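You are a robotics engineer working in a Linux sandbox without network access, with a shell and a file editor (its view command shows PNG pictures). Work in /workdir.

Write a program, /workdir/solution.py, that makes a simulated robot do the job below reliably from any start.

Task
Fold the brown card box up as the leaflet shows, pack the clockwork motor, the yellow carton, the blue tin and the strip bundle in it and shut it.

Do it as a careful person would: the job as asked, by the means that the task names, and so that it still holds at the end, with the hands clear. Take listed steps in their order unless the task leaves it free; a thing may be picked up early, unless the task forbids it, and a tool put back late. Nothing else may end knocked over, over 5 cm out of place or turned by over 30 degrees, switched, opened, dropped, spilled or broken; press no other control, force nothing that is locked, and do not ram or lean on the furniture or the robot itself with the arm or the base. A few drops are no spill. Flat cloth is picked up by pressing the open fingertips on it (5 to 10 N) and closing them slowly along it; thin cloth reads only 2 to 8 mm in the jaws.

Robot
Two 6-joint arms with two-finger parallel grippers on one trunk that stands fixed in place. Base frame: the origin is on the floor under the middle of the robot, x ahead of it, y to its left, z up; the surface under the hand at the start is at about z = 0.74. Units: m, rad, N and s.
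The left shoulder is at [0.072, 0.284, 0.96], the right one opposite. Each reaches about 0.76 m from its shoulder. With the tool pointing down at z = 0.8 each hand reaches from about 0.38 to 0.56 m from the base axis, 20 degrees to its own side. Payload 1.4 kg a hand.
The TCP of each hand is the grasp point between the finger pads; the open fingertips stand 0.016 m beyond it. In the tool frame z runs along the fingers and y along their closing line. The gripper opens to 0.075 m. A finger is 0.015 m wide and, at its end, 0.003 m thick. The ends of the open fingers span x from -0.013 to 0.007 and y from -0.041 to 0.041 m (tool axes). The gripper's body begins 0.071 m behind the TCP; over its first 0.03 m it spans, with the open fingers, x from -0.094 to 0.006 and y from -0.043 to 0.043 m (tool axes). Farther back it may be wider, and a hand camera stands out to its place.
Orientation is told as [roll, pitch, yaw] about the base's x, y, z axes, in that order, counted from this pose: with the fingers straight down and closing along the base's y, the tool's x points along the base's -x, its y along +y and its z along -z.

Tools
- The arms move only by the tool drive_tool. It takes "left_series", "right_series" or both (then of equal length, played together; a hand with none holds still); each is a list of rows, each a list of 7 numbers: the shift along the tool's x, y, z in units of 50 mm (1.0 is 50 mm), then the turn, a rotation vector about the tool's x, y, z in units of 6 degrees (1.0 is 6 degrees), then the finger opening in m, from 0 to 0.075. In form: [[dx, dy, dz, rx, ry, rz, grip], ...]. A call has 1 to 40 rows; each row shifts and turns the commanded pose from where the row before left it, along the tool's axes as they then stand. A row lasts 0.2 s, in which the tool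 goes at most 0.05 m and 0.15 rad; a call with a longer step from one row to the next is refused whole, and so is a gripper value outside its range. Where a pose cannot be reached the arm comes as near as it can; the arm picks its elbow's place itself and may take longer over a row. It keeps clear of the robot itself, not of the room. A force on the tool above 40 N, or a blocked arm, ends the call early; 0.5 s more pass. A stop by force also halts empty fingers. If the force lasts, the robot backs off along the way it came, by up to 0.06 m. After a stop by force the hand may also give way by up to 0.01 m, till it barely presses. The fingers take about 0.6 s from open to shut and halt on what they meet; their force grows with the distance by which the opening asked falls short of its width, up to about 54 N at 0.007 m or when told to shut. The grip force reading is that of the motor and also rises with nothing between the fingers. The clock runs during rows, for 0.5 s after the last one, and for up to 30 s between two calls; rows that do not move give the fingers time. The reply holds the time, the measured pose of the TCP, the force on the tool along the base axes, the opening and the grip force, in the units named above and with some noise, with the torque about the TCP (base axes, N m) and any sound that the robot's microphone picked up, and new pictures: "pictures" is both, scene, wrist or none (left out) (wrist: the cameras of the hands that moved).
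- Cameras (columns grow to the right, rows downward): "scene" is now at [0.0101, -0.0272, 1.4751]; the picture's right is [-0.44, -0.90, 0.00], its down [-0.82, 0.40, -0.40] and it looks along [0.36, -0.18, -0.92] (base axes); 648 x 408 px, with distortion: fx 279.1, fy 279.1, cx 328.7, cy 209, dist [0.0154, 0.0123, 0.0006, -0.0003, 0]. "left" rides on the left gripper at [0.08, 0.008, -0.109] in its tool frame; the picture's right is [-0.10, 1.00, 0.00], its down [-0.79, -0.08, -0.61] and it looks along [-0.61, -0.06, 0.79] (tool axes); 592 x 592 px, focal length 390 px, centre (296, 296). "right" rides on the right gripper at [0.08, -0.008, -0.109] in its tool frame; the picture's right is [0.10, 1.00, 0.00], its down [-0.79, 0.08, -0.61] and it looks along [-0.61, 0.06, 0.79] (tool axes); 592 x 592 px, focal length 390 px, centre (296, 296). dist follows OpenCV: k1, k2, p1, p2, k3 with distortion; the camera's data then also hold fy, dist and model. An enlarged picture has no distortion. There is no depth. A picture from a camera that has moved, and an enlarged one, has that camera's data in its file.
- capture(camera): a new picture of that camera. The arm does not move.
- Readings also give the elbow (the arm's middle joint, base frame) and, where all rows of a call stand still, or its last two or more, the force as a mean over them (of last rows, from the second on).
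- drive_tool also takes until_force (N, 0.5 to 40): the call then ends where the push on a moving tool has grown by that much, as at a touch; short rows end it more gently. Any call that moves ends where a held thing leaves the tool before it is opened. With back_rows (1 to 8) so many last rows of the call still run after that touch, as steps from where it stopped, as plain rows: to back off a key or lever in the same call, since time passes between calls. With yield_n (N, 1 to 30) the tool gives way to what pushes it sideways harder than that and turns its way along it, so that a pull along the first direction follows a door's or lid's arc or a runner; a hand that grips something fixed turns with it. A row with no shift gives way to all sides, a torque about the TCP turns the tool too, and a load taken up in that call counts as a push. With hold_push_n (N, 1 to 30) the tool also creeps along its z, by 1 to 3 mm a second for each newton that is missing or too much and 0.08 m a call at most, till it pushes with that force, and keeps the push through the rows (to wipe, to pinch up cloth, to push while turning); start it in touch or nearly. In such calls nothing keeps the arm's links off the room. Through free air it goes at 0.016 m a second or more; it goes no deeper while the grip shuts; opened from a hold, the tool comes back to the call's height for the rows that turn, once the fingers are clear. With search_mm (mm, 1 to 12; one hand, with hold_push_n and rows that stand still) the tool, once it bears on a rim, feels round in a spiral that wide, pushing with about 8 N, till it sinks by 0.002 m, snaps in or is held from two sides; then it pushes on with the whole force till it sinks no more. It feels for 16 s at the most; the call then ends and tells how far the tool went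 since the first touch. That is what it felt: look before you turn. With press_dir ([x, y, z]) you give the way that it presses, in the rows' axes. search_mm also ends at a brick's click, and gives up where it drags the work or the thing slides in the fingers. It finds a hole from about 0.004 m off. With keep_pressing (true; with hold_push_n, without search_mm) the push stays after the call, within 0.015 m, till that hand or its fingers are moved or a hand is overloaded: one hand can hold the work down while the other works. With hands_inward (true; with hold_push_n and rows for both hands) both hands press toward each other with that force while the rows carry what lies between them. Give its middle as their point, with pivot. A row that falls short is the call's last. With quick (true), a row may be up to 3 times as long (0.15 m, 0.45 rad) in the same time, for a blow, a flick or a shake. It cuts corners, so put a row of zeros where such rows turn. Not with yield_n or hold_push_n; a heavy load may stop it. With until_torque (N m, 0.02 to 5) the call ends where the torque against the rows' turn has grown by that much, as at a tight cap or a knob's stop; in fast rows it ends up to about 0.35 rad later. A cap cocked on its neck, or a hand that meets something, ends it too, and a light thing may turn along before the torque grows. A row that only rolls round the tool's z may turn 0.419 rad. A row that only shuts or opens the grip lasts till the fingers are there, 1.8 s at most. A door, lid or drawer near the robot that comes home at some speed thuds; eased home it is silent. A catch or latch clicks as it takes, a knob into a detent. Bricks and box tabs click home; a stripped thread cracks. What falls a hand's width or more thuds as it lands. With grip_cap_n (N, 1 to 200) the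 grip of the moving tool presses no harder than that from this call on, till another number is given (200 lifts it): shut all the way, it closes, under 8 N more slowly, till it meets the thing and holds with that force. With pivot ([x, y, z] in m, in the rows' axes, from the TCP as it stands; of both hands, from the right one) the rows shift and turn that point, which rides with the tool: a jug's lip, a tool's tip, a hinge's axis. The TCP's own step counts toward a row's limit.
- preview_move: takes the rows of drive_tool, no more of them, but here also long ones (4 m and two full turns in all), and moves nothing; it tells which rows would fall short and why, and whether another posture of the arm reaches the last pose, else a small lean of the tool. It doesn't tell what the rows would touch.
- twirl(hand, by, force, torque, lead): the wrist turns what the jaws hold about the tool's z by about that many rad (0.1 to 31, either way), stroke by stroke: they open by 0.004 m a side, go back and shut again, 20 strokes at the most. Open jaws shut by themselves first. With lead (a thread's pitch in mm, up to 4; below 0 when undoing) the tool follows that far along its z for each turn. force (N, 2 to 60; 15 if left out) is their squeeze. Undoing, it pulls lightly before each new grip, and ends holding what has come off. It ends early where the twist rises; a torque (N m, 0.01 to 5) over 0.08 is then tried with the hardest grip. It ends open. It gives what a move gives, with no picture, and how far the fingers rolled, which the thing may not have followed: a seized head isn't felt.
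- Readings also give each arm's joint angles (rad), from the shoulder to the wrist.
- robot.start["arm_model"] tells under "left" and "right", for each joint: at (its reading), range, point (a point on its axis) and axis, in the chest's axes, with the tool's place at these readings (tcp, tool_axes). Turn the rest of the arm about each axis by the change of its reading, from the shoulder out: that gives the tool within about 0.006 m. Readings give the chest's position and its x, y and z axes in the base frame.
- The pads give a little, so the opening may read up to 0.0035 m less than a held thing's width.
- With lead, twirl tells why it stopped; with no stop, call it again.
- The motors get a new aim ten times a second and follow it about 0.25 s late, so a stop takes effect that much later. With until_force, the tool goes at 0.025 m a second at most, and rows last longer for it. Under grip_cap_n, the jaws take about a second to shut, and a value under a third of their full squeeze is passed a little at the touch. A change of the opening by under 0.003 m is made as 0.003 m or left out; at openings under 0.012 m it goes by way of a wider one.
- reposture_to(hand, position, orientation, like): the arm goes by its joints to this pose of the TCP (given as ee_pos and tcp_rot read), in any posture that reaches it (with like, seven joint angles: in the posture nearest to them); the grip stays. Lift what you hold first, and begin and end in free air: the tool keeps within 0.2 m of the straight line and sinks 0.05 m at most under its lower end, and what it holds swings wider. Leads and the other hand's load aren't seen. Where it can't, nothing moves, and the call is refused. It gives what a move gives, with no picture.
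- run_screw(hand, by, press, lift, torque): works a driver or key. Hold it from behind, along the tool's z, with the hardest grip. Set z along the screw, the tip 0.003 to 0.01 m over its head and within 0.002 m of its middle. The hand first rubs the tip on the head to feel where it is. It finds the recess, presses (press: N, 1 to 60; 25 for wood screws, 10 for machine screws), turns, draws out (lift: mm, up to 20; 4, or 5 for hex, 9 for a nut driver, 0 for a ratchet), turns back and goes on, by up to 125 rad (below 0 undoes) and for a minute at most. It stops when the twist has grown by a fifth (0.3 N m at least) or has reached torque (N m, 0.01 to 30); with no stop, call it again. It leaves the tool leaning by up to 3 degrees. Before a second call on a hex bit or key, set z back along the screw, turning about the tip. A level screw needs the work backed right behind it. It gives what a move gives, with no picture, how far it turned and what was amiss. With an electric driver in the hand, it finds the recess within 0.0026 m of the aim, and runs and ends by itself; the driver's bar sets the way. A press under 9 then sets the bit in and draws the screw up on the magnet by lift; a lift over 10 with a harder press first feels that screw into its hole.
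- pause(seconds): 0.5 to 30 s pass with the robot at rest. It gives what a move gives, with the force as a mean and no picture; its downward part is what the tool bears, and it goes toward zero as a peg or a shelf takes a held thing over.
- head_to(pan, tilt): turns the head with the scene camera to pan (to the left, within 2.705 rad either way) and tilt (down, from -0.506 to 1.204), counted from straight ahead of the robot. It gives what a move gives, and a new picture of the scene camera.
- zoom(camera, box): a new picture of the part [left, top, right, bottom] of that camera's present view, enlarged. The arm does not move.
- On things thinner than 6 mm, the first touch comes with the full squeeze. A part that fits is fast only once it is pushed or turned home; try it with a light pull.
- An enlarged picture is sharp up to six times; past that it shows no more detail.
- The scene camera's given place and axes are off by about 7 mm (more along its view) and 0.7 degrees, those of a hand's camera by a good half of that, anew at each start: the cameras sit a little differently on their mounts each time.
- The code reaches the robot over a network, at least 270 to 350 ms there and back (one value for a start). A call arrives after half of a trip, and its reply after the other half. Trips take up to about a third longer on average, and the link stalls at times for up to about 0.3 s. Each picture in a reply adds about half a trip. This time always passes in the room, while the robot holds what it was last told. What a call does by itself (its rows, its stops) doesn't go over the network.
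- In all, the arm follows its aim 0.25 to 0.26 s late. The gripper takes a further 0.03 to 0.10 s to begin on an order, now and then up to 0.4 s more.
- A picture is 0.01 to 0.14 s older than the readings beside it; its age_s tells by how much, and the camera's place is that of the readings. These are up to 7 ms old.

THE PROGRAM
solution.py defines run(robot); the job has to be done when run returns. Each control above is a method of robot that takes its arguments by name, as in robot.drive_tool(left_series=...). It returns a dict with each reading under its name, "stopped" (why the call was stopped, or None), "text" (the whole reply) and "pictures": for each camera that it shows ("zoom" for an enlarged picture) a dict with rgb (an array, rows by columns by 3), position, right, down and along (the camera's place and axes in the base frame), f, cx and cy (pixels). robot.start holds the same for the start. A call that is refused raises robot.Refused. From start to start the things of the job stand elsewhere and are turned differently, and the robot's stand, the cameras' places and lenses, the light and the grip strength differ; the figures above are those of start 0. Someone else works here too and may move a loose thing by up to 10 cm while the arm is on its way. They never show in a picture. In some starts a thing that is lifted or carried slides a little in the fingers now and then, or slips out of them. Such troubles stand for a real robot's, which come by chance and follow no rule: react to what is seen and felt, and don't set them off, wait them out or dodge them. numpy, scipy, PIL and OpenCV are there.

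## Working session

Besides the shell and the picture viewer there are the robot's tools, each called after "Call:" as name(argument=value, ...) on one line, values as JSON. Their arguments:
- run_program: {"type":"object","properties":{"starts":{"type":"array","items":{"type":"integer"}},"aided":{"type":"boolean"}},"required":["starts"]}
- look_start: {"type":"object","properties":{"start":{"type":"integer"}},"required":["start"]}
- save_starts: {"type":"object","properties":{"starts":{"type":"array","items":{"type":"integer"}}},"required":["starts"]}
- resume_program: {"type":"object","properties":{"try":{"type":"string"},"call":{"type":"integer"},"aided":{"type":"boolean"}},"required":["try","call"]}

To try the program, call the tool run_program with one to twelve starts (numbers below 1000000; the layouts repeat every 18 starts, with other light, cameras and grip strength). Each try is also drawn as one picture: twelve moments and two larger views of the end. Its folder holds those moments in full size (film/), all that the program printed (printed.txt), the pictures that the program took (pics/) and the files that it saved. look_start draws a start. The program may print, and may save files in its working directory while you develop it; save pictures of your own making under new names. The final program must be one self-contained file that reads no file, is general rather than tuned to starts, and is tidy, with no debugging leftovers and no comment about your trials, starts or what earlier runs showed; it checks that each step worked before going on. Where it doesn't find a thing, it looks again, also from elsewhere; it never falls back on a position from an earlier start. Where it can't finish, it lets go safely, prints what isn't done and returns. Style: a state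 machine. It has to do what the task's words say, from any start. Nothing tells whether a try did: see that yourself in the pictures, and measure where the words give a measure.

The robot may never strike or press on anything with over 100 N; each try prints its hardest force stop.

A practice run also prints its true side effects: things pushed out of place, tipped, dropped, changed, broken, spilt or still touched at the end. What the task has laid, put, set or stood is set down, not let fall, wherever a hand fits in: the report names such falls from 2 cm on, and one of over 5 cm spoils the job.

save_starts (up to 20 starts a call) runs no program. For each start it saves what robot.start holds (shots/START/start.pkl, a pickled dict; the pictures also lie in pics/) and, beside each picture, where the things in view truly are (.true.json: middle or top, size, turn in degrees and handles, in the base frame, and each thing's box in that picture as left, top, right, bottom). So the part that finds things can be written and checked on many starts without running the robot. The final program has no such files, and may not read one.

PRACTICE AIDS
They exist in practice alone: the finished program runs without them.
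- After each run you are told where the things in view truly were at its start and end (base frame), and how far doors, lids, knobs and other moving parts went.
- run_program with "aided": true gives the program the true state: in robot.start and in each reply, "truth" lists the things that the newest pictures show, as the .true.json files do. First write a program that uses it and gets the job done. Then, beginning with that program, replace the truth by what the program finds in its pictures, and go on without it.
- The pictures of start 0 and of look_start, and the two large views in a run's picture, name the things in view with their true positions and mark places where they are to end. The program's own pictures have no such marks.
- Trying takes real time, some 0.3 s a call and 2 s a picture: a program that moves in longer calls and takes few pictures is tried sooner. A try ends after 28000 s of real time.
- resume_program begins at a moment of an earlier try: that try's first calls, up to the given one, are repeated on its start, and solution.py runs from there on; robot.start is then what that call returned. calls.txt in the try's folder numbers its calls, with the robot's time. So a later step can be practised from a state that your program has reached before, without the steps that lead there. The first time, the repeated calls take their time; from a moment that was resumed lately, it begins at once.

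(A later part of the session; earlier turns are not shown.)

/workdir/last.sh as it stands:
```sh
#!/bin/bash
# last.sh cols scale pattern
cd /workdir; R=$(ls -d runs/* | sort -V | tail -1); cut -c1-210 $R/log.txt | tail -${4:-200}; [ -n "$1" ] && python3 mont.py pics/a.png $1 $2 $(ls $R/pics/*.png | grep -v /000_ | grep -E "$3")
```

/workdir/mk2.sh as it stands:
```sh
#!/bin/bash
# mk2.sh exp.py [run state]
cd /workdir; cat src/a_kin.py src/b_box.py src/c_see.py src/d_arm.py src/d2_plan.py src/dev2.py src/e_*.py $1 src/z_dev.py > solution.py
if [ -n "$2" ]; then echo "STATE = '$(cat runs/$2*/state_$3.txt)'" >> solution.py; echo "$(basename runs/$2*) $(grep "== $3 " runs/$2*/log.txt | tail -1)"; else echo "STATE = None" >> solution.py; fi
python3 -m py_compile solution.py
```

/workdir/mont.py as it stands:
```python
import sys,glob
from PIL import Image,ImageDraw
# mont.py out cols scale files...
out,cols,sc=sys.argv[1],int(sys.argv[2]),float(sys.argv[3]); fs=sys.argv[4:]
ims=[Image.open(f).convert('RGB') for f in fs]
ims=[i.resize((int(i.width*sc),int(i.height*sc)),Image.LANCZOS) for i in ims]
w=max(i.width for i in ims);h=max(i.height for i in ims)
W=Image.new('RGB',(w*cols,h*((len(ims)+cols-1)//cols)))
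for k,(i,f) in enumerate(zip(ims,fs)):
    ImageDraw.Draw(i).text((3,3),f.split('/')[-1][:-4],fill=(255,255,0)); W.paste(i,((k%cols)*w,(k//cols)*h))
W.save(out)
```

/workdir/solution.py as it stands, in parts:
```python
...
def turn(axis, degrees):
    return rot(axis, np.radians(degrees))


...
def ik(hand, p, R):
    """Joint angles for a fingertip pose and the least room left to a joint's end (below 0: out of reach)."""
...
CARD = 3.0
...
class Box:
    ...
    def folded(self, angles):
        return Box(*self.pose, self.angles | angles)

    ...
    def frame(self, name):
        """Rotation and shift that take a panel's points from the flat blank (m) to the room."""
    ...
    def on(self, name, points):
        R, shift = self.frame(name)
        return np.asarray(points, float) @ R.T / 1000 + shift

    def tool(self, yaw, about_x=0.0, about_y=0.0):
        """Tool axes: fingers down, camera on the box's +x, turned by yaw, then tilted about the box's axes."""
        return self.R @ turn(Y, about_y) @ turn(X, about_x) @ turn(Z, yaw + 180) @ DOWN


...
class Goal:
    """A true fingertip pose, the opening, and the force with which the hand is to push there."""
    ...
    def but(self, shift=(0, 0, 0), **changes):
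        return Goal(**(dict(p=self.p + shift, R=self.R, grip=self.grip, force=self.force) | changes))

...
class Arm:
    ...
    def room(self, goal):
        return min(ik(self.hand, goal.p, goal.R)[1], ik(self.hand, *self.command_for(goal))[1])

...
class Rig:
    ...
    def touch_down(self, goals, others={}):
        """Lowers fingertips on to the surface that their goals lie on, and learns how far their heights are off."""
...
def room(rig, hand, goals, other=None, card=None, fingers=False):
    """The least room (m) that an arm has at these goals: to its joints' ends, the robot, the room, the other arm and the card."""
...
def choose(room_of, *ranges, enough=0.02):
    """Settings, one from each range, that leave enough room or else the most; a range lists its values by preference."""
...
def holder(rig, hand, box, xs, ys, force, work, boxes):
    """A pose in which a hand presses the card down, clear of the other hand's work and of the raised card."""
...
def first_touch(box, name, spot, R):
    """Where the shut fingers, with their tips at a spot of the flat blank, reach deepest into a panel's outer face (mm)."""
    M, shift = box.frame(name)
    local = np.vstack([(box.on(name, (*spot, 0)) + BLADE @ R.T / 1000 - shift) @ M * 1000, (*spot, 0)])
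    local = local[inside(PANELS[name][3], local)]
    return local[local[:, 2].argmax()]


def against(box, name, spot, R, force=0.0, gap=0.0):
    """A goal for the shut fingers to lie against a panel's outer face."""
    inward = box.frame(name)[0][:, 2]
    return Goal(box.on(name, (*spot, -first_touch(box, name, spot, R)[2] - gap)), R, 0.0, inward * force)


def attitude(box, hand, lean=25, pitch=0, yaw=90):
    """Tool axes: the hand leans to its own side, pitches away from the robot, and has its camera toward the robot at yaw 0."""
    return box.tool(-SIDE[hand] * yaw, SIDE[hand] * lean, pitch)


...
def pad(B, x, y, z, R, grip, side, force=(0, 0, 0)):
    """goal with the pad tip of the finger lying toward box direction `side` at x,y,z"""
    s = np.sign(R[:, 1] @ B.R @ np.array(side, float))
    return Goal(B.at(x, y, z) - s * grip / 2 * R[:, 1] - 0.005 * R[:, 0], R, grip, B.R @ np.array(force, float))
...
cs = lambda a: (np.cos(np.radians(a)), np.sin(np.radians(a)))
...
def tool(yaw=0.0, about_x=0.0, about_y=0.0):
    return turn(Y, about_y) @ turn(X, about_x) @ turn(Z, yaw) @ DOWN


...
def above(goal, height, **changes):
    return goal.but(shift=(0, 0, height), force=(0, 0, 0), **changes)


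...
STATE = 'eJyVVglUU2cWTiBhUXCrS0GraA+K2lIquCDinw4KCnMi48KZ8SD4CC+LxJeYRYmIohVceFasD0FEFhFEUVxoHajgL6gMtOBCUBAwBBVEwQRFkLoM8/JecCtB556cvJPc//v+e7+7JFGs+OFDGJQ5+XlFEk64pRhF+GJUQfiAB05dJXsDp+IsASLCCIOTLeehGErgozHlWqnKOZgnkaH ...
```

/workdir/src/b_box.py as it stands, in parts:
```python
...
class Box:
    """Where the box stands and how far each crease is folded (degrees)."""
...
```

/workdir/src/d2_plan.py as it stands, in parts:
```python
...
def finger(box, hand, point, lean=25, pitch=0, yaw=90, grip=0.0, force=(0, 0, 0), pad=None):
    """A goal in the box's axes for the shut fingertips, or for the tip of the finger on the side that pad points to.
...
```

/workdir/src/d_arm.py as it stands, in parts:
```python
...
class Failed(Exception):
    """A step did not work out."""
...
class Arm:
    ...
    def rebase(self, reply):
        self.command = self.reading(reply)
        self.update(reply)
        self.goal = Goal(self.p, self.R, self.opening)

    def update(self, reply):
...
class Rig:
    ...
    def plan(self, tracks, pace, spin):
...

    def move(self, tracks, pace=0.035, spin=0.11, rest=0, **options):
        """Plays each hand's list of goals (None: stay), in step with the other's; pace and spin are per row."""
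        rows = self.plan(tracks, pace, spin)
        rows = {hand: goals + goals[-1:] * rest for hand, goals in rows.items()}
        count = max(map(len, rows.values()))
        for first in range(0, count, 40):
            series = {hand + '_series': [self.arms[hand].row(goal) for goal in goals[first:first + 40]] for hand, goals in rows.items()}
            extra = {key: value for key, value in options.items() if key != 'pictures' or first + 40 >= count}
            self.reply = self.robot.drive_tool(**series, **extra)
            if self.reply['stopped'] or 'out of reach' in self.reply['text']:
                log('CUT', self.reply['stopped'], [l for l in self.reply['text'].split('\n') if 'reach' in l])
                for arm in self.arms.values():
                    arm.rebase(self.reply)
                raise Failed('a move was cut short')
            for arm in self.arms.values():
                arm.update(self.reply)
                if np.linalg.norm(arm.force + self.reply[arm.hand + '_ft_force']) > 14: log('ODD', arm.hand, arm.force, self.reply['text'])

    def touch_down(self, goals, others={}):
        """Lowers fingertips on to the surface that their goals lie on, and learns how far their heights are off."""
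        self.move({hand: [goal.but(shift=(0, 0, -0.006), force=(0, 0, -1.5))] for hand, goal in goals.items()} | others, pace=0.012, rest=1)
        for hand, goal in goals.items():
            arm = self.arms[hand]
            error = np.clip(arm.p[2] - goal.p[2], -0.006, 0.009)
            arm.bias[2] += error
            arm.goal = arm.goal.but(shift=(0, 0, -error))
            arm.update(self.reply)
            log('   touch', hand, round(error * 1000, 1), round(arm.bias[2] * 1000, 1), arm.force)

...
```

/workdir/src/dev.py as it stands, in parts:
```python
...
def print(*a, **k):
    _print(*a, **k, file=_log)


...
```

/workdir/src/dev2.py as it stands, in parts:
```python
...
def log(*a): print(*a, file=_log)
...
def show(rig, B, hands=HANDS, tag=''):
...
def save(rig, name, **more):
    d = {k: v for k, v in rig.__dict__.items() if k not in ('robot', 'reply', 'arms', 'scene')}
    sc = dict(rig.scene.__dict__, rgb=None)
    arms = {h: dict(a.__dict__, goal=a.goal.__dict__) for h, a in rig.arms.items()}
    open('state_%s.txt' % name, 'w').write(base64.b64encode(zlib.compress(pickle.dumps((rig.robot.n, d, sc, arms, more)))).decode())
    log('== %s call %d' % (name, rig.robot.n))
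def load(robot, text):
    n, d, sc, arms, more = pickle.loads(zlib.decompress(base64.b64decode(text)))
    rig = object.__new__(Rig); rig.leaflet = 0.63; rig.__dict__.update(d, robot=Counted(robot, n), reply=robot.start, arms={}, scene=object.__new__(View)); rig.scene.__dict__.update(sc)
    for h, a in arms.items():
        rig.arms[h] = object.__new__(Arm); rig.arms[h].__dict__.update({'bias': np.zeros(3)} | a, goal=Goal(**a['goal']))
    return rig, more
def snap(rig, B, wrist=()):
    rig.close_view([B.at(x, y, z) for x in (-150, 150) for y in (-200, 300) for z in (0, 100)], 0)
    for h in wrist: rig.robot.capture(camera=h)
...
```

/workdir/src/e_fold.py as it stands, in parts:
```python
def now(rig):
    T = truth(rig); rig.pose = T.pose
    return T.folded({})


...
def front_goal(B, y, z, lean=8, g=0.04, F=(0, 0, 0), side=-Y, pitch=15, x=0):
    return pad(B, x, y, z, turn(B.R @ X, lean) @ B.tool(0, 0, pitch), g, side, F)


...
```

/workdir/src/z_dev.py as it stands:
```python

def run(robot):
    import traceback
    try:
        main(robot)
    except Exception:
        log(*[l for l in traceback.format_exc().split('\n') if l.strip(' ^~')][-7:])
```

```bash
cd /workdir && ./last.sh
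```

```text
   choose [45, 10, 90] 15 9
167 l[62 -116 17]e[-4 3 4]F[-1 1 -1] | -0 -0 0 FS87 NS88 FFE-15 NFE44 FBE-15 NBE-23 BW2
174 l[65 -40 14]e[6 1 0]F[-0 1 -2] | -0 -0 0 FS87 NS78 FFE-15 NFE149 FBE-15 NBE-23 BW2
176 l[48 -103 92]e[1 -2 -2]F[0 -0 0] | -0 -0 0 FS87 NS78 FFE-15 NFE86 FBE-15 NBE-23 BW2
   choose [45, 10, 30] 16 13
182 l[-62 -117 11]e[4 2 -3]F[1 0 1] | -0 -0 0 FS85 NS78 FFE41 NFE86 FBE-15 NBE-23 BW2
189 l[-65 -43 18]e[-8 -1 4]F[-1 1 -1] | -0 -0 0 FS76 NS78 FFE147 NFE86 FBE-15 NBE-23 BW2
192 l[-46 -101 90]e[1 -2 -4]F[0 -0 1] | -0 -0 0 FS76 NS78 FFE84 NFE86 FBE-15 NBE-23 BW2
== fold_ears call 77
   choose [-25, 30, 15, 90] 20 7
198 l[-99 -27 40]e[-5 -2 -5]F[5 -1 2] | 1 -0 1 FS92 NS78 FFE84 NFE86 FBE-15 NBE-23 BW2
200 l[-114 -24 99]e[2 1 -3]F[0 -0 1] | 1 -0 1 FS87 NS78 FFE84 NFE86 FBE-15 NBE-23 BW2
   choose [-25, 30, 15, 90] 20 7
206 l[96 -27 44]e[5 -2 -0]F[-4 1 -2] | 1 -0 1 FS87 NS92 FFE84 NFE86 FBE-15 NBE-23 BW2
208 l[112 -27 99]e[2 -2 -4]F[0 -1 2] | 0 -0 1 FS87 NS88 FFE84 NFE86 FBE-15 NBE-23 BW2
== true_sides call 84
   touch left -0.4 1.7 [ 0.1 -0.7 -4.1]
221 l[-3 -143 59]e[2 16 -2]F[-0 6 -1]o40.5 | 0 0 0 FS87 NS88 FFE84 NFE86 FW5 WT44 IW15 FBE-15 NBE-23 BW2
223 l[-4 -192 20]e[1 -2 -3]F[-0 0 1]o39.9 | 0 0 0 FS87 NS88 FFE84 NFE86 WT19 FBE-15 NBE-23 BW2
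== start_front call 90
229 l[-7 -161 28]e[-2 -0 3]F[-0 1 -1]o2.1 | -0 -0 -0 FS87 NS88 FFE84 NFE86 FW3 WT34 IW8 FBE-15 NBE-23 BW2
233 l[-6 -70 90]e[-1 2 2]F[0 2 -0]o2.1 | -1 -1 -1 FS86 NS87 FFE89 NFE89 FW85 WT25 IW3 FBE-15 NBE-23 BW2
236 l[-4 -110 132]e[1 -2 -3]F[0 0 1]o39.9 r[-8 45 7]e[2 1 2]F[-1 -0 -18] | -1 -1 -1 FS86 NS87 FFE85 NFE86 FW40 WT20 FBE-15 NBE-23 BW2
== raise_front call 95
241 l[-3 -147 81]e[2 1 0]F[-0 1 -0]o59.7 | -0 0 -0 FS85 NS87 FFE85 NFE86 FW58 WT22 IW2 FBE-15 NBE-23 BW2
243 l[-3 -110 90]e[2 4 2]F[-0 1 -0]o59.4 | -0 0 -0 FS85 NS87 FFE88 NFE88 FW79 WT25 IW2 FBE-15 NBE-23 BW2
244 l[-4 -83 85]e[1 5 3]F[-0 1 -2]o59.4 | -0 0 -0 FS85 NS87 FFE92 NFE90 FW90 WT35 IW7 FBE-15 NBE-23 BW2
246 l[-5 -71 73]e[0 3 4]F[-0 -0 -4]o59.7 | -0 0 -0 FS85 NS87 FFE94 NFE92 FW90 WT58 IW12 FBE-15 NBE-23 BW2
248 l[-5 -69 56]e[-1 3 2]F[-0 -1 -4]o59.7 | -0 0 -0 FS88 NS88 FFE95 NFE91 FW89 WT83 IW12 FBE-15 NBE-23 BW2
249 l[-6 -73 44]e[-1 -0 1]F[0 -2 -5]o59.7 | -0 0 -0 FS90 NS90 FFE90 NFE90 FW88 WT97 IW22 FBE-15 NBE-23 BW2
251 l[-6 -79 32]e[-1 -3 1]F[0 -3 -6]o54.0 | -0 0 -0 FS90 NS90 FFE90 NFE90 FW89 WT97 IW47 FBE-15 NBE-23 BW2
== over call 104
253 l[-6 -70 28]e[-1 8 3]F[-0 -1 -4]o39.9 | -0 0 -0 FS90 NS90 FFE90 NFE90 FW89 WT97 IW47 FBE-15 NBE-23 BW2
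CUT stopped in row 2 (left hand): the held thing left the tool; the commanded pose is now the measured one []
  File "solution.py", line 1032, in main     step(rig, now(rig)); snap(rig, now(rig)); save(rig, step.__name__)   File "solution.py", line 930, in roll_front     rig.move({'left': [P(-78 + g * 500, 24, 0, g, (0
```

```bash
cd /workdir
python3 - <<'E'
s=open('src/d_arm.py').read()
print(s.count("raise Failed('a move was cut short')"))
E
tail -5 runs/048*/calls.txt | cut -c1-200; ls runs/048*/film | tail -4; python3 mont.py pics/a.png 1 0.8 $(ls runs/048*/pics/*zoom.png | tail -1)
```

```text
1
102 248.9 s drive_tool
103 250.9 s drive_tool
104 251.3 s zoom
105 253.3 s drive_tool
106 255.2 s drive_tool
08_239s.png
09_253s.png
10_253s.png
11_255s.png
```

View /workdir/pics/a.png

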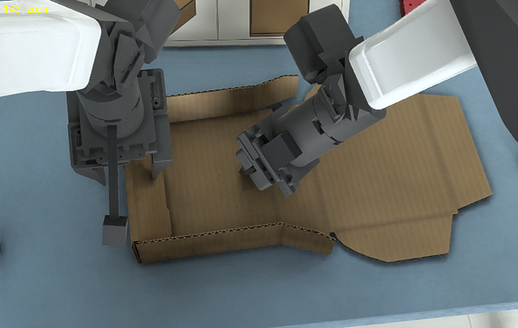

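```bash
cd /workdir && python3 - <<'E'
s=open('src/d_arm.py').read()
a=s.index("    def move(self, tracks"); b=s.index("    def touch_down")
s=s[:a]+'''    def move(self, tracks, pace=0.035, spin=0.11, rest=0, carrying=False, **options):
        """Plays each hand's list of goals (None: stay), in step with the other's; pace and spin are per row."""
        rows = {hand: goals + goals[-1:] * rest for hand, goals in self.plan(tracks, pace, spin).items()}
        restarts = 0
        while any(rows.values()):
            series = {hand + '_series': [self.arms[hand].row(goal) for goal in goals[:40]] for hand, goals in rows.items()}
            last = max(map(len, rows.values())) <= 40
            self.reply = self.robot.drive_tool(**series, **{key: value for key, value in options.items() if key != 'pictures' or last})
            stop = self.reply['stopped'] or ('out of reach' if 'out of reach' in self.reply['text'] else None)
            if stop is None:
                for arm in self.arms.values():
                    arm.update(self.reply)
                    if np.linalg.norm(arm.force + self.reply[arm.hand + '_ft_force']) > 14: log('ODD', arm.hand, arm.force, self.reply[arm.hand + '_ft_force'])
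                rows = {hand: goals[40:] for hand, goals in rows.items()}
                continue
            log('CUT', stop, [l for l in self.reply['text'].split('\\n') if 'reach' in l])
            wanted = {hand: [arm.goal] for hand, arm in self.arms.items()}
            for arm in self.arms.values():
                arm.rebase(self.reply)
            row = re.search(r'row (\\d+)', stop)
            restarts += 1
            if carrying or 'left the tool' not in stop or row is None or restarts > 4:
                raise Failed('a move was cut short: ' + stop)
            rows = self.plan(wanted | {hand: goals[int(row[1]) - 1:] for hand, goals in rows.items()}, pace, spin)

'''+s[b:]
open('src/d_arm.py','w').write(s)
s=open('src/a_kin.py').read()
if 'import re' not in s: open('src/a_kin.py','w').write('import re\n\n'+s)
E
cat > e2.py <<'E'
def main(robot):
    rig, more = load(robot, STATE); B = Box(*rig.pose); snap(rig, B)
    P = lambda y, z, lean, g, F=(0, 0, 0): front_goal(B, y, z, lean, g, F, Y)
    for g in (0.04, 0.025, 0.015, 0.0):
        rig.move({'left': [P(-78 + g * 500, 20, 0, g, (0, 0, -3))]}, pace=0.012, rest=2); show(rig, B)
    log(rig.reply['left_grasp_force'])
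    rig.move({'left': [P(-63, 26, 0, 0.03), P(-63, 100, 0, 0.03), P(-160, 130, 20, 0.03)]}, pace=0.02); show(rig, B)
    snap(rig, B); show(rig, B); now(rig); save(rig, 'locked')
E
./mk2.sh e2.py 048 over && python3 dry.py
```

```text
048_start5 == over call 104
dry done 9
```

Call:
resume_program(try="048_start5", call=104, aided=true)

```text
start 5: the program ran to its end; ended at 267 s after 8 calls; force stops 0; side effects: spares box is still touched; picture: runs/049_start5/film.png
truly, at the start (base frame, m): brown card box middle [0.406, -0.016, 0.741], turned -170.0 degrees; brown card box inside top [0.406, -0.018, 0.743], turned -170.0 degrees; yellow carton middle [0.293, 0.322, 0.751], turned 83.0 degrees; blue tin middle [0.36, 0.245, 0.751], turned 101.0 degrees; strip bundle middle [0.418, -0.434, 0.748], turned 124.0 degrees; brown card box right back ear middle [0.307, -0.143, 0.741], turned to 0.0 degrees (shut 90.0, open 0.0); brown card box right front ear middle [0.27, 0.069, 0.741], turned to -0.0 degrees (shut 90.0, open 0.0); brown card box right lid wing middle [0.336, -0.248, 0.741], turned to 0.0 degrees (shut 90.0, open 0.0); brown card box right side middle [0.288, -0.037, 0.741], turned to 0.0 degrees (shut 90.0, open 0.0); brown card box back wall middle [0.425, -0.124, 0.741], turned to -0.0 degrees (shut 90.0, open 0.0); brown card box wall top middle [0.382, 0.122, 0.741], turned to -0.0 degrees (shut 90.0, open 0.0); brown card box inner wall middle [0.377, 0.152, 0.741], turned to -0.0 degrees (shut 90.0, open 0.0); brown card box front wall middle [0.387, 0.091, 0.741], turned to -0.0 degrees (shut 90.0, open 0.0); brown card box lid middle [0.442, -0.226, 0.741], turned to 0.0 degrees (shut 90.0, open 0.0); brown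 card box lid flap middle [0.459, -0.324, 0.741], turned to 0.0 degrees (shut 90.0, open 0.0); brown card box left back ear middle [0.542, -0.102, 0.741], turned to 0.0 degrees (shut 90.0, open 0.0)
truly, at the end (base frame, m): brown card box middle [0.42, -0.014, 0.741], turned -178.0 degrees; clockwork motor middle [0.646, -0.328, 0.751], turned 173.0 degrees; brown card box inside top [0.42, -0.016, 0.743], turned -178.0 degrees; yellow carton middle [0.293, 0.322, 0.751], turned 83.0 degrees; blue tin middle [0.36, 0.245, 0.751], turned 101.0 degrees; strip bundle middle [0.418, -0.434, 0.748], turned 124.0 degrees; brown card box back wall middle [0.423, -0.123, 0.743], turned to 2.5 degrees (shut 90.0, open 0.0); brown card box left back ear middle [0.524, -0.117, 0.769], turned to -15.2 degrees (shut 90.0, open 0.0); brown card box left side middle [0.512, -0.011, 0.769], turned to 87.0 degrees (shut 90.0, open 0.0); brown card box wall top middle [0.416, 0.101, 0.788], turned to 56.9 degrees (shut 90.0, open 0.0); brown card box right side middle [0.327, -0.017, 0.769], turned to 87.8 degrees (shut 90.0, open 0.0); brown card box right back ear middle [0.319, -0.123, 0.769], turned to -22.9 degrees (shut 90.0, open 0.0); brown card box inner wall middle [0.417, 0.075, 0.8], turned to 51.1 degrees (shut 90.0, open 0.0); brown card box front wall middle [0.416, 0.085, 0.763], turned to 51.1 degrees (shut 90.0, open 0.0); brown card box left front ear middle [0.48, 0.069, 0.77], turned to 84.9 degrees (shut 90.0, open 0.0); brown card box lid middle [0.427, -0.227, 0.745], turned to -1.4 degrees (shut 90.0, open 0.0)
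truly, parts that move: brown card box right back ear turns from 90 (shut) to 0 (open) degrees: 0 at the start, -22.9 to 0 on the way, -22.9 at the end; brown card box right front ear turns from 90 (shut) to 0 (open) degrees: -0 at the start, -22.9 to 149.4 on the way, 89.6 at the end; brown card box right lid wing turns from 90 (shut) to 0 (open) degrees: 0 at the start, 0 to 0 on the way, 0 at the end; brown card box right side turns from 90 (shut) to 0 (open) degrees: 0 at the start, 0 to 92 on the way, 87.8 at the end; brown card box back wall turns from 90 (shut) to 0 (open) degrees: -0 at the start, -0 to 2.5 on the way, 2.5 at the end; brown card box wall top turns from 90 (shut) to 0 (open) degrees: -0 at the start, -0.1 to 97.2 on the way, 56.9 at the end; brown card box inner wall turns from 90 (shut) to 0 (open) degrees: -0 at the start, -0 to 98.6 on the way, 51.1 at the end; brown card box front wall turns from 90 (shut) to 0 (open) degrees: -0 at the start, -0 to 90.5 on the way, 51.1 at the end
```

```bash
cd /workdir && ./last.sh; python3 mont.py pics/a.png 1 0.8 $(ls $(ls -d runs/* | sort -V | tail -1)/pics/*zoom.png | tail -1)
```

```text
254 l[-5 -69 26]e[-0 9 5]F[-1 -1 -4]o39.9 r[-7 46 7]e[2 1 2]F[-1 -0 -18] | 0 0 0 FS90 NS90 FFE90 NFE90 FW88 WT97 IW48 FBE-15 NBE-23 BW2
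CUT stopped in row 2 (left hand): the held thing left the tool; the commanded pose is now the measured one []
259 l[-7 -68 23]e[-2 10 2]F[0 -1 -3]o26.4 r[-7 47 6]e[2 2 1]F[-0 -0 -18] | -1 1 -0 FS90 NS90 FFE90 NFE90 FW89 WT97 IW60 FBE-15 NBE-23 BW2
261 l[-6 -69 23]e[-1 9 2]F[-0 -1 -3]o17.7 r[-7 47 6]e[2 2 1]F[-0 -0 -18] | -1 1 -0 FS89 NS90 FFE90 NFE90 FW89 WT82 IW83 FBE-15 NBE-23 BW2
263 l[-5 -70 23]e[-1 8 2]F[-0 -1 -3]o13.8 r[-7 47 6]e[2 2 1]F[-0 -0 -18] | -1 1 -0 FS89 NS89 FFE90 NFE90 FW90 WT73 IW99 FBE-15 NBE-23 BW2
41.7
266 l[-4 -177 122]e[1 -2 -4]F[0 0 1]o29.7 r[-8 47 7]e[2 2 1]F[-0 -0 -18] | -1 1 -0 FS87 NS88 FFE85 NFE90 FW51 WT57 IW51 FBE-15 NBE-23 BW2
266 l[-4 -177 122]e[1 -2 -4]F[0 0 1]o29.7 r[-8 47 7]e[2 2 1]F[-0 -0 -18] | -1 1 -0 FS87 NS88 FFE85 NFE90 FW51 WT57 IW51 FBE-15 NBE-23 BW2
== locked call 112
```

```bash
cd /workdir && cat > e2.py <<'E'
def main(robot):
    rig, more = load(robot, STATE); B = Box(*rig.pose); snap(rig, B)
    P = lambda y, z, lean, g, F=(0, 0, 0): front_goal(B, y, z, lean, g, F, Y)
    def go(*G, **k):
        rig.move({'left': list(G)}, **dict(pace=0.012, rest=2) | k); show(rig, B, ['left'], tag='%.0f' % rig.reply['left_grasp_force'])
    go(P(-56, 16, 0, 0.04, (0, 0, -3)))
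    go(P(-62, 10, 0, 0.028, (0, 0, -1)))
    go(P(-66, 6, 0, 0.021, (0, 0, 0)))
    go(P(-70, 4, 0, 0.015, (0, 0, 0)))
    go(P(-76, 4, 0, 0.0, (0, 0, 0)))
    snap(rig, B, ['left'])
    go(P(-76, 4, 0, 0.0, (0, 0, 6)))
    go(P(-76, 4, 0, 0.0, (0, -6, 0)))
    go(P(-76, 4, 0, 0.0, (0, 6, 0)))
    go(P(-76, 4, 0, 0.0, (0, 0, -10)))
    rig.move({'left': [P(-63, 26, 0, 0.03), P(-63, 100, 0, 0.03), P(-160, 130, 20, 0.03)]}, pace=0.02); show(rig, B)
    snap(rig, B); now(rig); save(rig, 'locked')
E
./mk2.sh e2.py 048 over && python3 dry.py
```

```text
048_start5 == over call 104
dry done 12
```

Call:
resume_program(try="048_start5", call=104, aided=true)

```text
start 5: the program ran to its end; ended at 277 s after 14 calls; force stops 0; side effects: spares box is still touched; picture: runs/050_start5/film.png
truly, at the start (base frame, m): brown card box middle [0.406, -0.016, 0.741], turned -170.0 degrees; brown card box inside top [0.406, -0.018, 0.743], turned -170.0 degrees; yellow carton middle [0.293, 0.322, 0.751], turned 83.0 degrees; blue tin middle [0.36, 0.245, 0.751], turned 101.0 degrees; strip bundle middle [0.418, -0.434, 0.748], turned 124.0 degrees; brown card box right back ear middle [0.307, -0.143, 0.741], turned to 0.0 degrees (shut 90.0, open 0.0); brown card box right front ear middle [0.27, 0.069, 0.741], turned to -0.0 degrees (shut 90.0, open 0.0); brown card box right lid wing middle [0.336, -0.248, 0.741], turned to 0.0 degrees (shut 90.0, open 0.0); brown card box right side middle [0.288, -0.037, 0.741], turned to 0.0 degrees (shut 90.0, open 0.0); brown card box back wall middle [0.425, -0.124, 0.741], turned to -0.0 degrees (shut 90.0, open 0.0); brown card box wall top middle [0.382, 0.122, 0.741], turned to -0.0 degrees (shut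 90.0, open 0.0); brown card box inner wall middle [0.377, 0.152, 0.741], turned to -0.0 degrees (shut 90.0, open 0.0); brown card box front wall middle [0.387, 0.091, 0.741], turned to -0.0 degrees (shut 90.0, open 0.0); brown card box lid middle [0.442, -0.226, 0.741], turned to 0.0 degrees (shut 90.0, open 0.0); brown card box lid flap middle [0.459, -0.324, 0.741], turned to 0.0 degrees (shut 90.0, open 0.0); brown card box left back ear middle [0.542, -0.102, 0.741], turned to 0.0 degrees (shut 90.0, open 0.0)
truly, at the end (base frame, m): brown card box middle [0.419, -0.012, 0.741], turned -178.0 degrees; clockwork motor middle [0.646, -0.328, 0.751], turned 173.0 degrees; brown card box inside top [0.419, -0.014, 0.743], turned -178.0 degrees; yellow carton middle [0.293, 0.322, 0.751], turned 83.0 degrees; blue tin middle [0.36, 0.245, 0.751], turned 101.0 degrees; strip bundle middle [0.418, -0.434, 0.748], turned 124.0 degrees; brown card box back wall middle [0.424, -0.122, 0.743], turned to 2.4 degrees (shut 90.0, open 0.0); brown card box left back ear middle [0.523, -0.115, 0.769], turned to -15.2 degrees (shut 90.0, open 0.0); brown card box left side middle [0.511, -0.009, 0.769], turned to 88.6 degrees (shut 90.0, open 0.0); brown card box right side middle [0.327, -0.016, 0.769], turned to 88.6 degrees (shut 90.0, open 0.0); brown card box right back ear middle [0.32, -0.122, 0.769], turned to -22.9 degrees (shut 90.0, open 0.0); brown card box wall top middle [0.416, 0.066, 0.797], turned to 76.4 degrees (shut 90.0, open 0.0); brown card box inner wall middle [0.416, 0.062, 0.771], turned to 102.6 degrees (shut 90.0, open 0.0); brown card box front wall middle [0.416, 0.069, 0.769], turned to 89.6 degrees (shut 90.0, open 0.0); brown card box left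 front ear middle [0.479, 0.069, 0.77], turned to 89.6 degrees (shut 90.0, open 0.0); brown card box lid middle [0.428, -0.225, 0.745], turned to -1.3 degrees (shut 90.0, open 0.0)
truly, parts that move: brown card box right back ear turns from 90 (shut) to 0 (open) degrees: 0 at the start, -22.9 to 0 on the way, -22.9 at the end; brown card box right front ear turns from 90 (shut) to 0 (open) degrees: -0 at the start, -0 to 89.6 on the way, 89.6 at the end; brown card box right lid wing turns from 90 (shut) to 0 (open) degrees: 0 at the start, 0 to 0 on the way, 0 at the end; brown card box right side turns from 90 (shut) to 0 (open) degrees: 0 at the start, 0 to 90.1 on the way, 88.6 at the end; brown card box back wall turns from 90 (shut) to 0 (open) degrees: -0 at the start, -0 to 2.4 on the way, 2.4 at the end; brown card box wall top turns from 90 (shut) to 0 (open) degrees: -0 at the start, -0 to 97.2 on the way, 76.4 at the end; brown card box inner wall turns from 90 (shut) to 0 (open) degrees: -0 at the start, -0 to 107.9 on the way, 102.6 at the end; brown card box front wall turns from 90 (shut) to 0 (open) degrees: -0 at the start, -0 to 90 on the way, 89.6 at the end
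```

```bash
cd /workdir && ./last.sh 3 0.7 .
```

```text
254 1 l[-6 -67 21]e[-1 9 3]F[-0 -1 -4]o39.9 | 0 0 0 FS90 NS90 FFE90 NFE90 FW89 WT97 IW50 FBE-15 NBE-23 BW2
256 1 l[-6 -68 18]e[-1 8 7]F[-1 -1 -3]o27.9 | 0 0 0 FS90 NS90 FFE90 NFE90 FW89 WT94 IW62 FBE-15 NBE-23 BW2
258 11 l[-5 -69 18]e[-0 8 11]F[-1 -0 -4]o22.2 | 0 0 0 FS90 NS90 FFE90 NFE90 FW89 WT92 IW70 FBE-15 NBE-23 BW2
260 27 l[-5 -70 19]e[0 8 14]F[-2 -0 -5]o17.7 | -0 0 0 FS89 NS90 FFE90 NFE90 FW90 WT79 IW88 FBE-15 NBE-23 BW2
261 50 l[-5 -75 18]e[0 1 13]F[-2 1 -6]o8.7 | -0 0 0 FS88 NS88 FFE90 NFE90 FW90 WT72 IW108 FBE-15 NBE-23 BW2
264 50 l[-4 -75 18]e[1 1 13]F[-2 1 0]o8.7 | -0 -0 0 FS88 NS88 FFE90 NFE90 FW90 WT72 IW108 FBE-15 NBE-23 BW2
267 50 l[-8 -75 19]e[-3 1 14]F[-1 -5 -6]o8.4 | -0 -0 0 FS88 NS88 FFE90 NFE90 FW90 WT73 IW108 FBE-15 NBE-23 BW2
270 50 l[-3 -76 18]e[2 0 13]F[-2 7 -6]o8.4 | -0 -0 0 FS88 NS88 FFE90 NFE90 FW90 WT73 IW108 FBE-15 NBE-23 BW2
273 50 l[-7 -74 20]e[-2 2 14]F[-1 1 -16]o8.4 | -0 -0 0 FS88 NS88 FFE90 NFE90 FW90 WT73 IW107 FBE-15 NBE-23 BW2
276 l[-5 -175 123]e[-0 -0 -3]F[0 -0 1]o30.0 r[-7 45 8]e[2 1 2]F[-1 -0 -18] | -0 -0 0 FS89 NS89 FFE90 NFE90 FW90 WT76 IW103 FBE-15 NBE-23 BW2
== locked call 118
```

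```bash
cd /workdir && cat > e2.py <<'E'
def main(robot):
    rig, more = load(robot, STATE); B = Box(*rig.pose); snap(rig, B)
    P = lambda z, F: finger(B, 'left', (0, -76, z), 0, 0, 90, force=(0, 0, -F))
    def go(*G, **k):
        rig.move({'left': list(G)}, **dict(pace=0.012, rest=2) | k); show(rig, B, ['left'])
    go(P(110, 0), P(70, 0), pace=0.03)
    for F in (4, 10, 18, 28): go(P(58, F))
    log(rig.reply['text'], list(rig.reply))
    go(P(60, 0), P(90, 0))
    snap(rig, B, ['left']); now(rig); save(rig, 'locked')
    log([t for t in rig.robot.truth if 'inner' in t['name'] or 'inside' in t['name'] or t['name'] == 'brown card box'])
E
./mk2.sh e2.py 050 locked && python3 dry.py
```

```text
050_start5 == locked call 118
dry done 10
```

Call:
resume_program(try="050_start5", call=118, aided=true)

```text
start 5: the program ran to its end; ended at 295 s after 9 calls; force stops 0; side effects: spares box is still touched; picture: runs/051_start5/film.png
truly, at the start (base frame, m): brown card box middle [0.406, -0.016, 0.741], turned -170.0 degrees; brown card box inside top [0.406, -0.018, 0.743], turned -170.0 degrees; yellow carton middle [0.293, 0.322, 0.751], turned 83.0 degrees; blue tin middle [0.36, 0.245, 0.751], turned 101.0 degrees; strip bundle middle [0.418, -0.434, 0.748], turned 124.0 degrees; brown card box right back ear middle [0.307, -0.143, 0.741], turned to 0.0 degrees (shut 90.0, open 0.0); brown card box right front ear middle [0.27, 0.069, 0.741], turned to -0.0 degrees (shut 90.0, open 0.0); brown card box right lid wing middle [0.336, -0.248, 0.741], turned to 0.0 degrees (shut 90.0, open 0.0); brown card box right side middle [0.288, -0.037, 0.741], turned to 0.0 degrees (shut 90.0, open 0.0); brown card box back wall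 middle [0.425, -0.124, 0.741], turned to -0.0 degrees (shut 90.0, open 0.0); brown card box wall top middle [0.382, 0.122, 0.741], turned to -0.0 degrees (shut 90.0, open 0.0); brown card box inner wall middle [0.377, 0.152, 0.741], turned to -0.0 degrees (shut 90.0, open 0.0); brown card box front wall middle [0.387, 0.091, 0.741], turned to -0.0 degrees (shut 90.0, open 0.0); brown card box lid middle [0.442, -0.226, 0.741], turned to 0.0 degrees (shut 90.0, open 0.0); brown card box lid flap middle [0.459, -0.324, 0.741], turned to 0.0 degrees (shut 90.0, open 0.0); brown card box left back ear middle [0.542, -0.102, 0.741], turned to 0.0 degrees (shut 90.0, open 0.0)
truly, at the end (base frame, m): brown card box middle [0.419, -0.012, 0.741], turned -178.0 degrees; clockwork motor middle [0.646, -0.328, 0.751], turned 173.0 degrees; brown card box inside top [0.42, -0.014, 0.743], turned -178.0 degrees; yellow carton middle [0.293, 0.322, 0.751], turned 83.0 degrees; blue tin middle [0.36, 0.245, 0.751], turned 101.0 degrees; strip bundle middle [0.418, -0.434, 0.748], turned 124.0 degrees; brown card box wall top middle [0.416, 0.066, 0.797], turned to 89.7 degrees (shut 90.0, open 0.0); brown card box back wall middle [0.424, -0.121, 0.743], turned to 2.4 degrees (shut 90.0, open 0.0); brown card box inner wall middle [0.416, 0.062, 0.769], turned to 89.6 degrees (shut 90.0, open 0.0); brown card box front wall middle [0.416, 0.069, 0.769], turned to 89.5 degrees (shut 90.0, open 0.0); brown card box left front ear middle [0.479, 0.069, 0.769], turned to 89.6 degrees (shut 90.0, open 0.0); brown card box left back ear middle [0.523, -0.115, 0.769], turned to -15.1 degrees (shut 90.0, open 0.0); brown card box left side middle [0.511, -0.008, 0.769], turned to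 89.2 degrees (shut 90.0, open 0.0); brown card box right side middle [0.328, -0.016, 0.769], turned to 89.2 degrees (shut 90.0, open 0.0); brown card box right back ear middle [0.321, -0.122, 0.769], turned to -22.9 degrees (shut 90.0, open 0.0); brown card box lid middle [0.428, -0.225, 0.745], turned to -1.3 degrees (shut 90.0, open 0.0)
truly, parts that move: brown card box right back ear turns from 90 (shut) to 0 (open) degrees: 0 at the start, -22.9 to 0 on the way, -22.9 at the end; brown card box right front ear turns from 90 (shut) to 0 (open) degrees: -0 at the start, -0 to 89.6 on the way, 89.6 at the end; brown card box right lid wing turns from 90 (shut) to 0 (open) degrees: 0 at the start, 0 to 0 on the way, 0 at the end; brown card box right side turns from 90 (shut) to 0 (open) degrees: 0 at the start, 0 to 90.1 on the way, 89.2 at the end; brown card box back wall turns from 90 (shut) to 0 (open) degrees: -0 at the start, -0 to 2.4 on the way, 2.4 at the end; brown card box wall top turns from 90 (shut) to 0 (open) degrees: -0 at the start, -0 to 97.2 on the way, 89.7 at the end; brown card box inner wall turns from 90 (shut) to 0 (open) degrees: -0 at the start, -0 to 107.9 on the way, 89.6 at the end; brown card box front wall turns from 90 (shut) to 0 (open) degrees: -0 at the start, -0 to 90 on the way, 89.5 at the end
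```

```bash
cd /workdir && cat $(ls -d runs/* | sort -V | tail -1)/log.txt | cut -c1-1500; grep -il "click\|sound" runs/05*/*.txt runs/049*/*.txt
```

```text
282 l[1 -76 73]e[1 0 3]F[-0 -0 -1] | 0 0 0 FS89 NS89 FFE90 NFE90 FW90 WT77 IW102 FBE-15 NBE-23 BW2
284 l[2 -76 60]e[2 -0 2]F[-0 -0 -5] | 0 0 0 FS89 NS89 FFE90 NFE90 FW90 WT81 IW98 FBE-15 NBE-23 BW2
   # heard: click, click
286 l[2 -76 61]e[2 -0 3]F[0 -0 -11] | 0 0 0 FS89 NS89 FFE90 NFE90 FW90 WT81 IW98 FBE-15 NBE-23 BW2
288 l[2 -76 61]e[2 0 3]F[0 -0 -19] | 0 0 0 FS89 NS89 FFE90 NFE90 FW90 WT86 IW94 FBE-15 NBE-23 BW2
290 l[4 -78 57]e[4 -2 -1]F[1 -1 -28] | 0 0 0 FS89 NS89 FFE90 NFE90 FW90 WT90 IW90 FBE-15 NBE-23 BW2
t: 289.5
left_ee_pos: [0.4078, 0.0726, 0.8069]
left_tcp_rot: [-0.045, 0.035, -1.473]
left_ft_force: [-0.6, -0.4, 29.0]
left_mean force: [-0.35, -0.15, 29.56]
left_wrist_torque: [-0.03, -0.14, 0.02]
left_opening: 0.0
left_grasp_force: 38.6
left_joint angles: [0.654, 0.864, 0.0, 1.293, 1.04, 1.566, -0.819]
left_elbow: [0.2348, 0.1658, 1.131]
right_ee_pos: [0.4241, -0.0726, 0.7494]
right_tcp_rot: [-0.489, -0.569, 2.423]
right_ft_force: [-0.6, -0.6, 19.3]
right_mean force: [-1.01, -0.58, 18.89]
right_wrist_torque: [0.19, -0.02, 0.0]
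right_opening: 0.0
right_grasp_force: 38.4
right_joint angles: [0.389, 0.702, 0.0, 1.984, 0.183, 0.883, -1.789]
right_elbow: [0.2359, -0.2281, 1.162]
left joints allow a turn about the tool's z of: [1.222, -2.967]
chest position: [-0.0006, 0.0, 0.9601]
chest axes: [[1.0, 0.0, 0.0007], [0.0, 1.0, 0.0], [-0.0007, 0.0, 1.0]]
head pan, tilt: [-0.098, 1.101] ['stopped', 'text', 't', 'left_ee_pos', 'left_tcp_rot', 'left_ft_force', 'left_mean force', 'left_wrist_torque', 'left_opening', 'left_grasp_force', 'left_joint angles', 'left_elbow', 'right_ee_pos', 'right_tcp_rot', 'right_ft_force', 'right_mean force', 'right_wrist_torque', 'right_opening', 'right_grasp_force', 'right_joint angles', 'right_elbow', "left joints allow a turn about the tool's z of", 'chest position', 'chest axes', 'head pan, tilt', 'truth', 'pictures']
293 l[2 -76 86]e[2 -0 -4]F[0 0 1] | -0 -0 0 FS89 NS89 FFE90 NFE90 FW90 WT90 IW90 FBE-15 NBE-23 BW2
== locked call 127
[{'name': 'brown card box', 'centre': [0.419, -0.012, 0.741], 'size': [0.183, 0.163, 0.003], 'yaw': -178.0, 'tilt': 0, 'foot_top_z': [0.74, 0.743]}, {'name': 'brown card box inside', 'top': [0.42, -0.014, 0.743], 'size': [0.156, 0.126], 'yaw': -178.0}, {'name': 'brown card box inner wall', 'centre': [0.416, 0.062, 0.769], 'handles': [[0.416, 0.062, 0.75]], 'moves': 'turns', 'axis': [1.0, 0.04, 0.0], 'pivot': [0.416, 0.063, 0.797], 'now': 89.6, 'shut_open': [90.0, 0.0]}]
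runs/051_start5/log.txt
```

```bash
cd /workdir
cat > src/e_back.py <<'E'


def clamp(box, name, spot, facing=1, slant=0.0, twist=0.0, grip=0.0, force=(0, 0, 0), end=1):
    """A goal for the jaws on both faces of a panel, reaching in from the lid's end of the blank (end -1: the other)."""
    R = box.frame(name)[0] @ turn(Z, slant) @ np.column_stack([facing * X, facing * end * Z, -end * Y]) @ turn(Z, twist)
    return Goal(box.on(name, (*spot, CARD / 2)) + 0.003 * R[:, 0], R, grip, force)


def back_ears(rig, B, end=152):
    hand = 'right'
    def push(name, s, a, lean, pitch, yaw, f=None, gap=0):
        return against(B.folded({name: a}), name, (s * 102, 127), attitude(B, hand, lean, pitch, yaw), np.clip((a - B.angles[name]) * 0.08, 0, 1.5) if f is None else f, gap)
    K = {}
    for side, s in (('near', 1), ('far', -1)):
        name = side + ' back ear'; e0 = B.angles[name]
        def merit(*k):
            height = max(abs(first_touch(B.folded({name: a}), name, (s * 102, 127), attitude(B, hand, *k))[0]) for a in (e0, 30, 60)) - 90
            return min(room(rig, hand, [push(name, s, e0, *k, gap=14), push(name, s, 90, *k), push(name, s, end, *k)]), (42 - height) / 1000)
        K[name, s] = choose(merit, (45, 35, 55), (10, 20, 0), (90, 120, 60, 30, 0))
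    hold = holder(rig, 'left', B, (0, -15, 15), (-25, -10, -40), (0, 0, -16), [push(*n, a, *k) for n, k in K.items() for a in (90, end)], [B])
    old = rig.arms['right'].goal
    rig.move({'right': [above(old, 0.005), above(old, 0.1), above(old, 0.12).but(shift=(0, -0.08, 0))]})
    rig.move({'left': [above(hold, 0.09), above(hold, 0.01), hold]}); show(rig, B)
    for (name, s), k in K.items():
        e0 = B.angles[name]; P = lambda a, *m, **o: push(name, s, a, *k, *m, **o)
        rig.move({hand: [above(P(e0, gap=14), 0.08), P(e0, gap=14)]})
        rig.move({hand: [P(a) for a in [*np.linspace(e0, 40, 4), *np.linspace(60, end, 6)]]}, pace=0.015, rest=20); show(rig, B, [hand])
        rig.move({hand: [P(120, 0.5), P(95, 0), P(78, 0, 6), above(P(78, 0, 6), 0.08)]}, pace=0.025); show(rig, B, [hand])


def back_goal(B, y, z, lean=8, g=0.04, F=(0, 0, 0), pitch=0):
    return pad(B, 0, y, z, turn(B.R @ X, -lean) @ B.tool(0, 0, pitch), g, Y, F)


def start_back(rig, B):
    P = lambda *k, **o: back_goal(B, *k, **o)
    rig.move({'right': [P(250, 110), P(346, 90), P(346, 10)]})
    rig.touch_down({'right': P(346, 0)})
    rig.move({'right': [P(346, -2), P(330, -2.5), P(334, -2.5, F=(0, -4, -1))]}, pace=0.006); show(rig, B, ['right'])
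    def lift(a, t, N, f=None):
        c, s = cs(a); f = min(1.5, a * 0.1 + 0.3) if f is None else f
        return P(81.5 + 252 * c, 252 * s, t, F=N * np.array([0, -c, -s]) + f * np.array([0, -s, c]))
    for aa in ((4, 9, 15), (22, 30), (38,)):
        rig.move({'right': [lift(a, 8, min(7, 5 + a / 10)) for a in aa]}, pace=0.015, rest=2); show(rig, B, ['right'])
    rig.move({'right': [lift(25, 8, 3, f=0), lift(15, 8, 1, f=0), P(355, 60)]}, pace=0.025); show(rig, B, ['right'])


def raise_back(rig, B):
    def chain(bw, lid, fl=0, g=0.0, F=0, depth=28):
        c, s = cs(bw + lid)
        return clamp(B.folded({'back': bw, 'lid': lid, 'flap': fl}), 'flap', (0, 336 - depth), grip=g, force=B.R @ [0, F * c, F * s])
    g = 0.05; P = lambda *k: back_goal(B, *k, pitch=15)
    rig.move({'right': [P(355, 20, 45, g), P(350, 1, 45, g)]})
    rig.move({'right': [P(332, 1, 45, g), P(320, 8, 48, g), P(308, 25, 50, g), P(290, 70, 52, g), chain(25, 12, 0, g), chain(25, 12)]}, pace=0.015, rest=2); show(rig, B, ['right'])
    rig.move({'right': [chain(*k) for k in ((40, 8, 0, 0, 3), (55, 6, 0, 0, 4), (70, 6, 0, 0, 4), (88, 6, 0, 0, 4))]}, pace=0.02, rest=15); show(rig, B, ['right'])
    rig.move({'right': [chain(70, 3), chain(55, 3, 0, 0.05), chain(55, 3, 0, 0.05, depth=-25)]}, pace=0.025); show(rig, B)


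def wing_path(B, side, a, a0, depth, slant, lid, grip=0.0, out=27, twist=0):
    s = 1 if side == 'near' else -1
    return clamp(B.folded({side + ' wing': a, 'back': lid - B.angles['lid']}), side + ' wing', (s * (87 + out), 272 - depth), -s, -s * slant, twist, grip)
E
cat > e2.py <<'E'
def main(robot):
    rig, more = load(robot, STATE); snap(rig, Box(*rig.pose))
    for step in (back_ears, start_back, raise_back):
        step(rig, now(rig)); snap(rig, now(rig)); save(rig, step.__name__)
E
./mk2.sh e2.py 051 locked && python3 dry.py
cat > t.py <<'E'
import os; os.chdir('/tmp'); exec(open('/workdir/solution.py').read())
for x0,y0,yaw in ((0.42,-0.014,182),(0.35,-0.1,180),(0.35,0.1,180),(0.46,-0.1,180),(0.46,0.1,180)):
  B=Box(x0,y0,yaw,{'back':55})
  for side in ('near','far'):
    for lid in (45,60,80):
      out=[]
      for slant in (-20,0,20,35):
        ok=[a for a in range(0,166,5) if ik('right',*(lambda g:(g.p,g.R))(wing_path(B,side,a,0,22,slant,lid)))[1]>0.03]
        out.append('%d:%s-%s'%(slant,min(ok,default='x'),max(ok,default='x')))
      print(x0,y0,side,lid,*out)
E
python3 t.py
```

```text
051_start5 == locked call 127
   choose [45, 10, 120] 20 13 ->    choose [45, 10, 60] 16 13
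   choose [45, 10, 60] 16 13 ->    choose [0, -25, 25, 10, 70] 19 42
   choose [0, -25, 25, 10, 70] 19 42 -> 0 l[-6 -17 11]e[-5 4 6]F[0 -0 -18] r[-6 
   !! ik right 9 10 [ 0.19  0.38  1.88  0.76  0.84 -2.07] -0.02 -> 0 l[-6 -17 11]e[-5 4 6]F[0 -0 -18] r[-6 
   !! ik right 13 14 [0.54 1.01 0.23 1.93 1.67 0.48] -0.39 -> 0 r[11 75 222]e[8 4 -5]F[-0 -1 4]
   !! ik right 0 10 [0.47 0.83 0.59 1.71 1.59 0.41] -0.18 -> 0 l[-1 -21 5]e[0 0 0]F[1 -0 -16] r[3 232
dry done 24
0.42 -0.014 near 45 -20:90-165 0:70-165 20:50-165 35:35-135
0.42 -0.014 near 60 -20:70-165 0:50-165 20:35-165 35:25-120
0.42 -0.014 near 80 -20:45-165 0:30-165 20:20-115 35:15-85
0.42 -0.014 far 45 -20:0-95 0:40-110 20:80-130 35:85-140
0.42 -0.014 far 60 -20:0-110 0:55-125 20:90-135 35:95-140
0.42 -0.014 far 80 -20:0-115 0:105-135 20:110-145 35:115-145
0.35 -0.1 near 45 -20:115-165 0:95-165 20:75-165 35:0-155
0.35 -0.1 near 60 -20:90-165 0:70-165 20:45-165 35:30-155
0.35 -0.1 near 80 -20:50-165 0:35-165 20:15-165 35:5-120
0.35 -0.1 far 45 -20:0-80 0:0-95 20:60-115 35:70-125
0.35 -0.1 far 60 -20:0-100 0:0-115 20:60-125 35:75-135
0.35 -0.1 far 80 -20:0-120 0:0-130 20:80-140 35:95-145
0.35 0.1 near 45 -20:50-165 0:25-165 20:10-165 35:15-165
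0.35 0.1 near 60 -20:30-165 0:15-165 20:0-165 35:0-165
0.35 0.1 near 80 -20:15-165 0:5-165 20:0-165 35:0-60
0.35 0.1 far 45 -20:0-120 0:0-140 20:45-155 35:75-165
0.35 0.1 far 60 -20:0-130 0:0-145 20:80-155 35:95-165
0.35 0.1 far 80 -20:0-145 0:95-155 20:120-165 35:130-165
0.46 -0.1 near 45 -20:105-165 0:85-165 20:70-140 35:55-125
0.46 -0.1 near 60 -20:85-165 0:65-165 20:50-145 35:40-120
0.46 -0.1 near 80 -20:60-165 0:45-165 20:35-125 35:30-95
0.46 -0.1 far 45 -20:0-60 0:x-x 20:90-115 35:90-125
0.46 -0.1 far 60 -20:0-80 0:95-115 20:95-125 35:95-130
0.46 -0.1 far 80 -20:0-90 0:110-130 20:110-135 35:110-140
0.46 0.1 near 45 -20:60-165 0:40-165 20:20-165 35:10-125
0.46 0.1 near 60 -20:45-165 0:30-165 20:15-165 35:10-95
0.46 0.1 near 80 -20:30-165 0:20-165 20:10-70 35:5-55
0.46 0.1 far 45 -20:0-115 0:65-130 20:95-145 35:100-155
0.46 0.1 far 60 -20:0-125 0:105-140 20:115-150 35:120-155
0.46 0.1 far 80 -20:x-x 0:x-x 20:145-155 35:140-155
```

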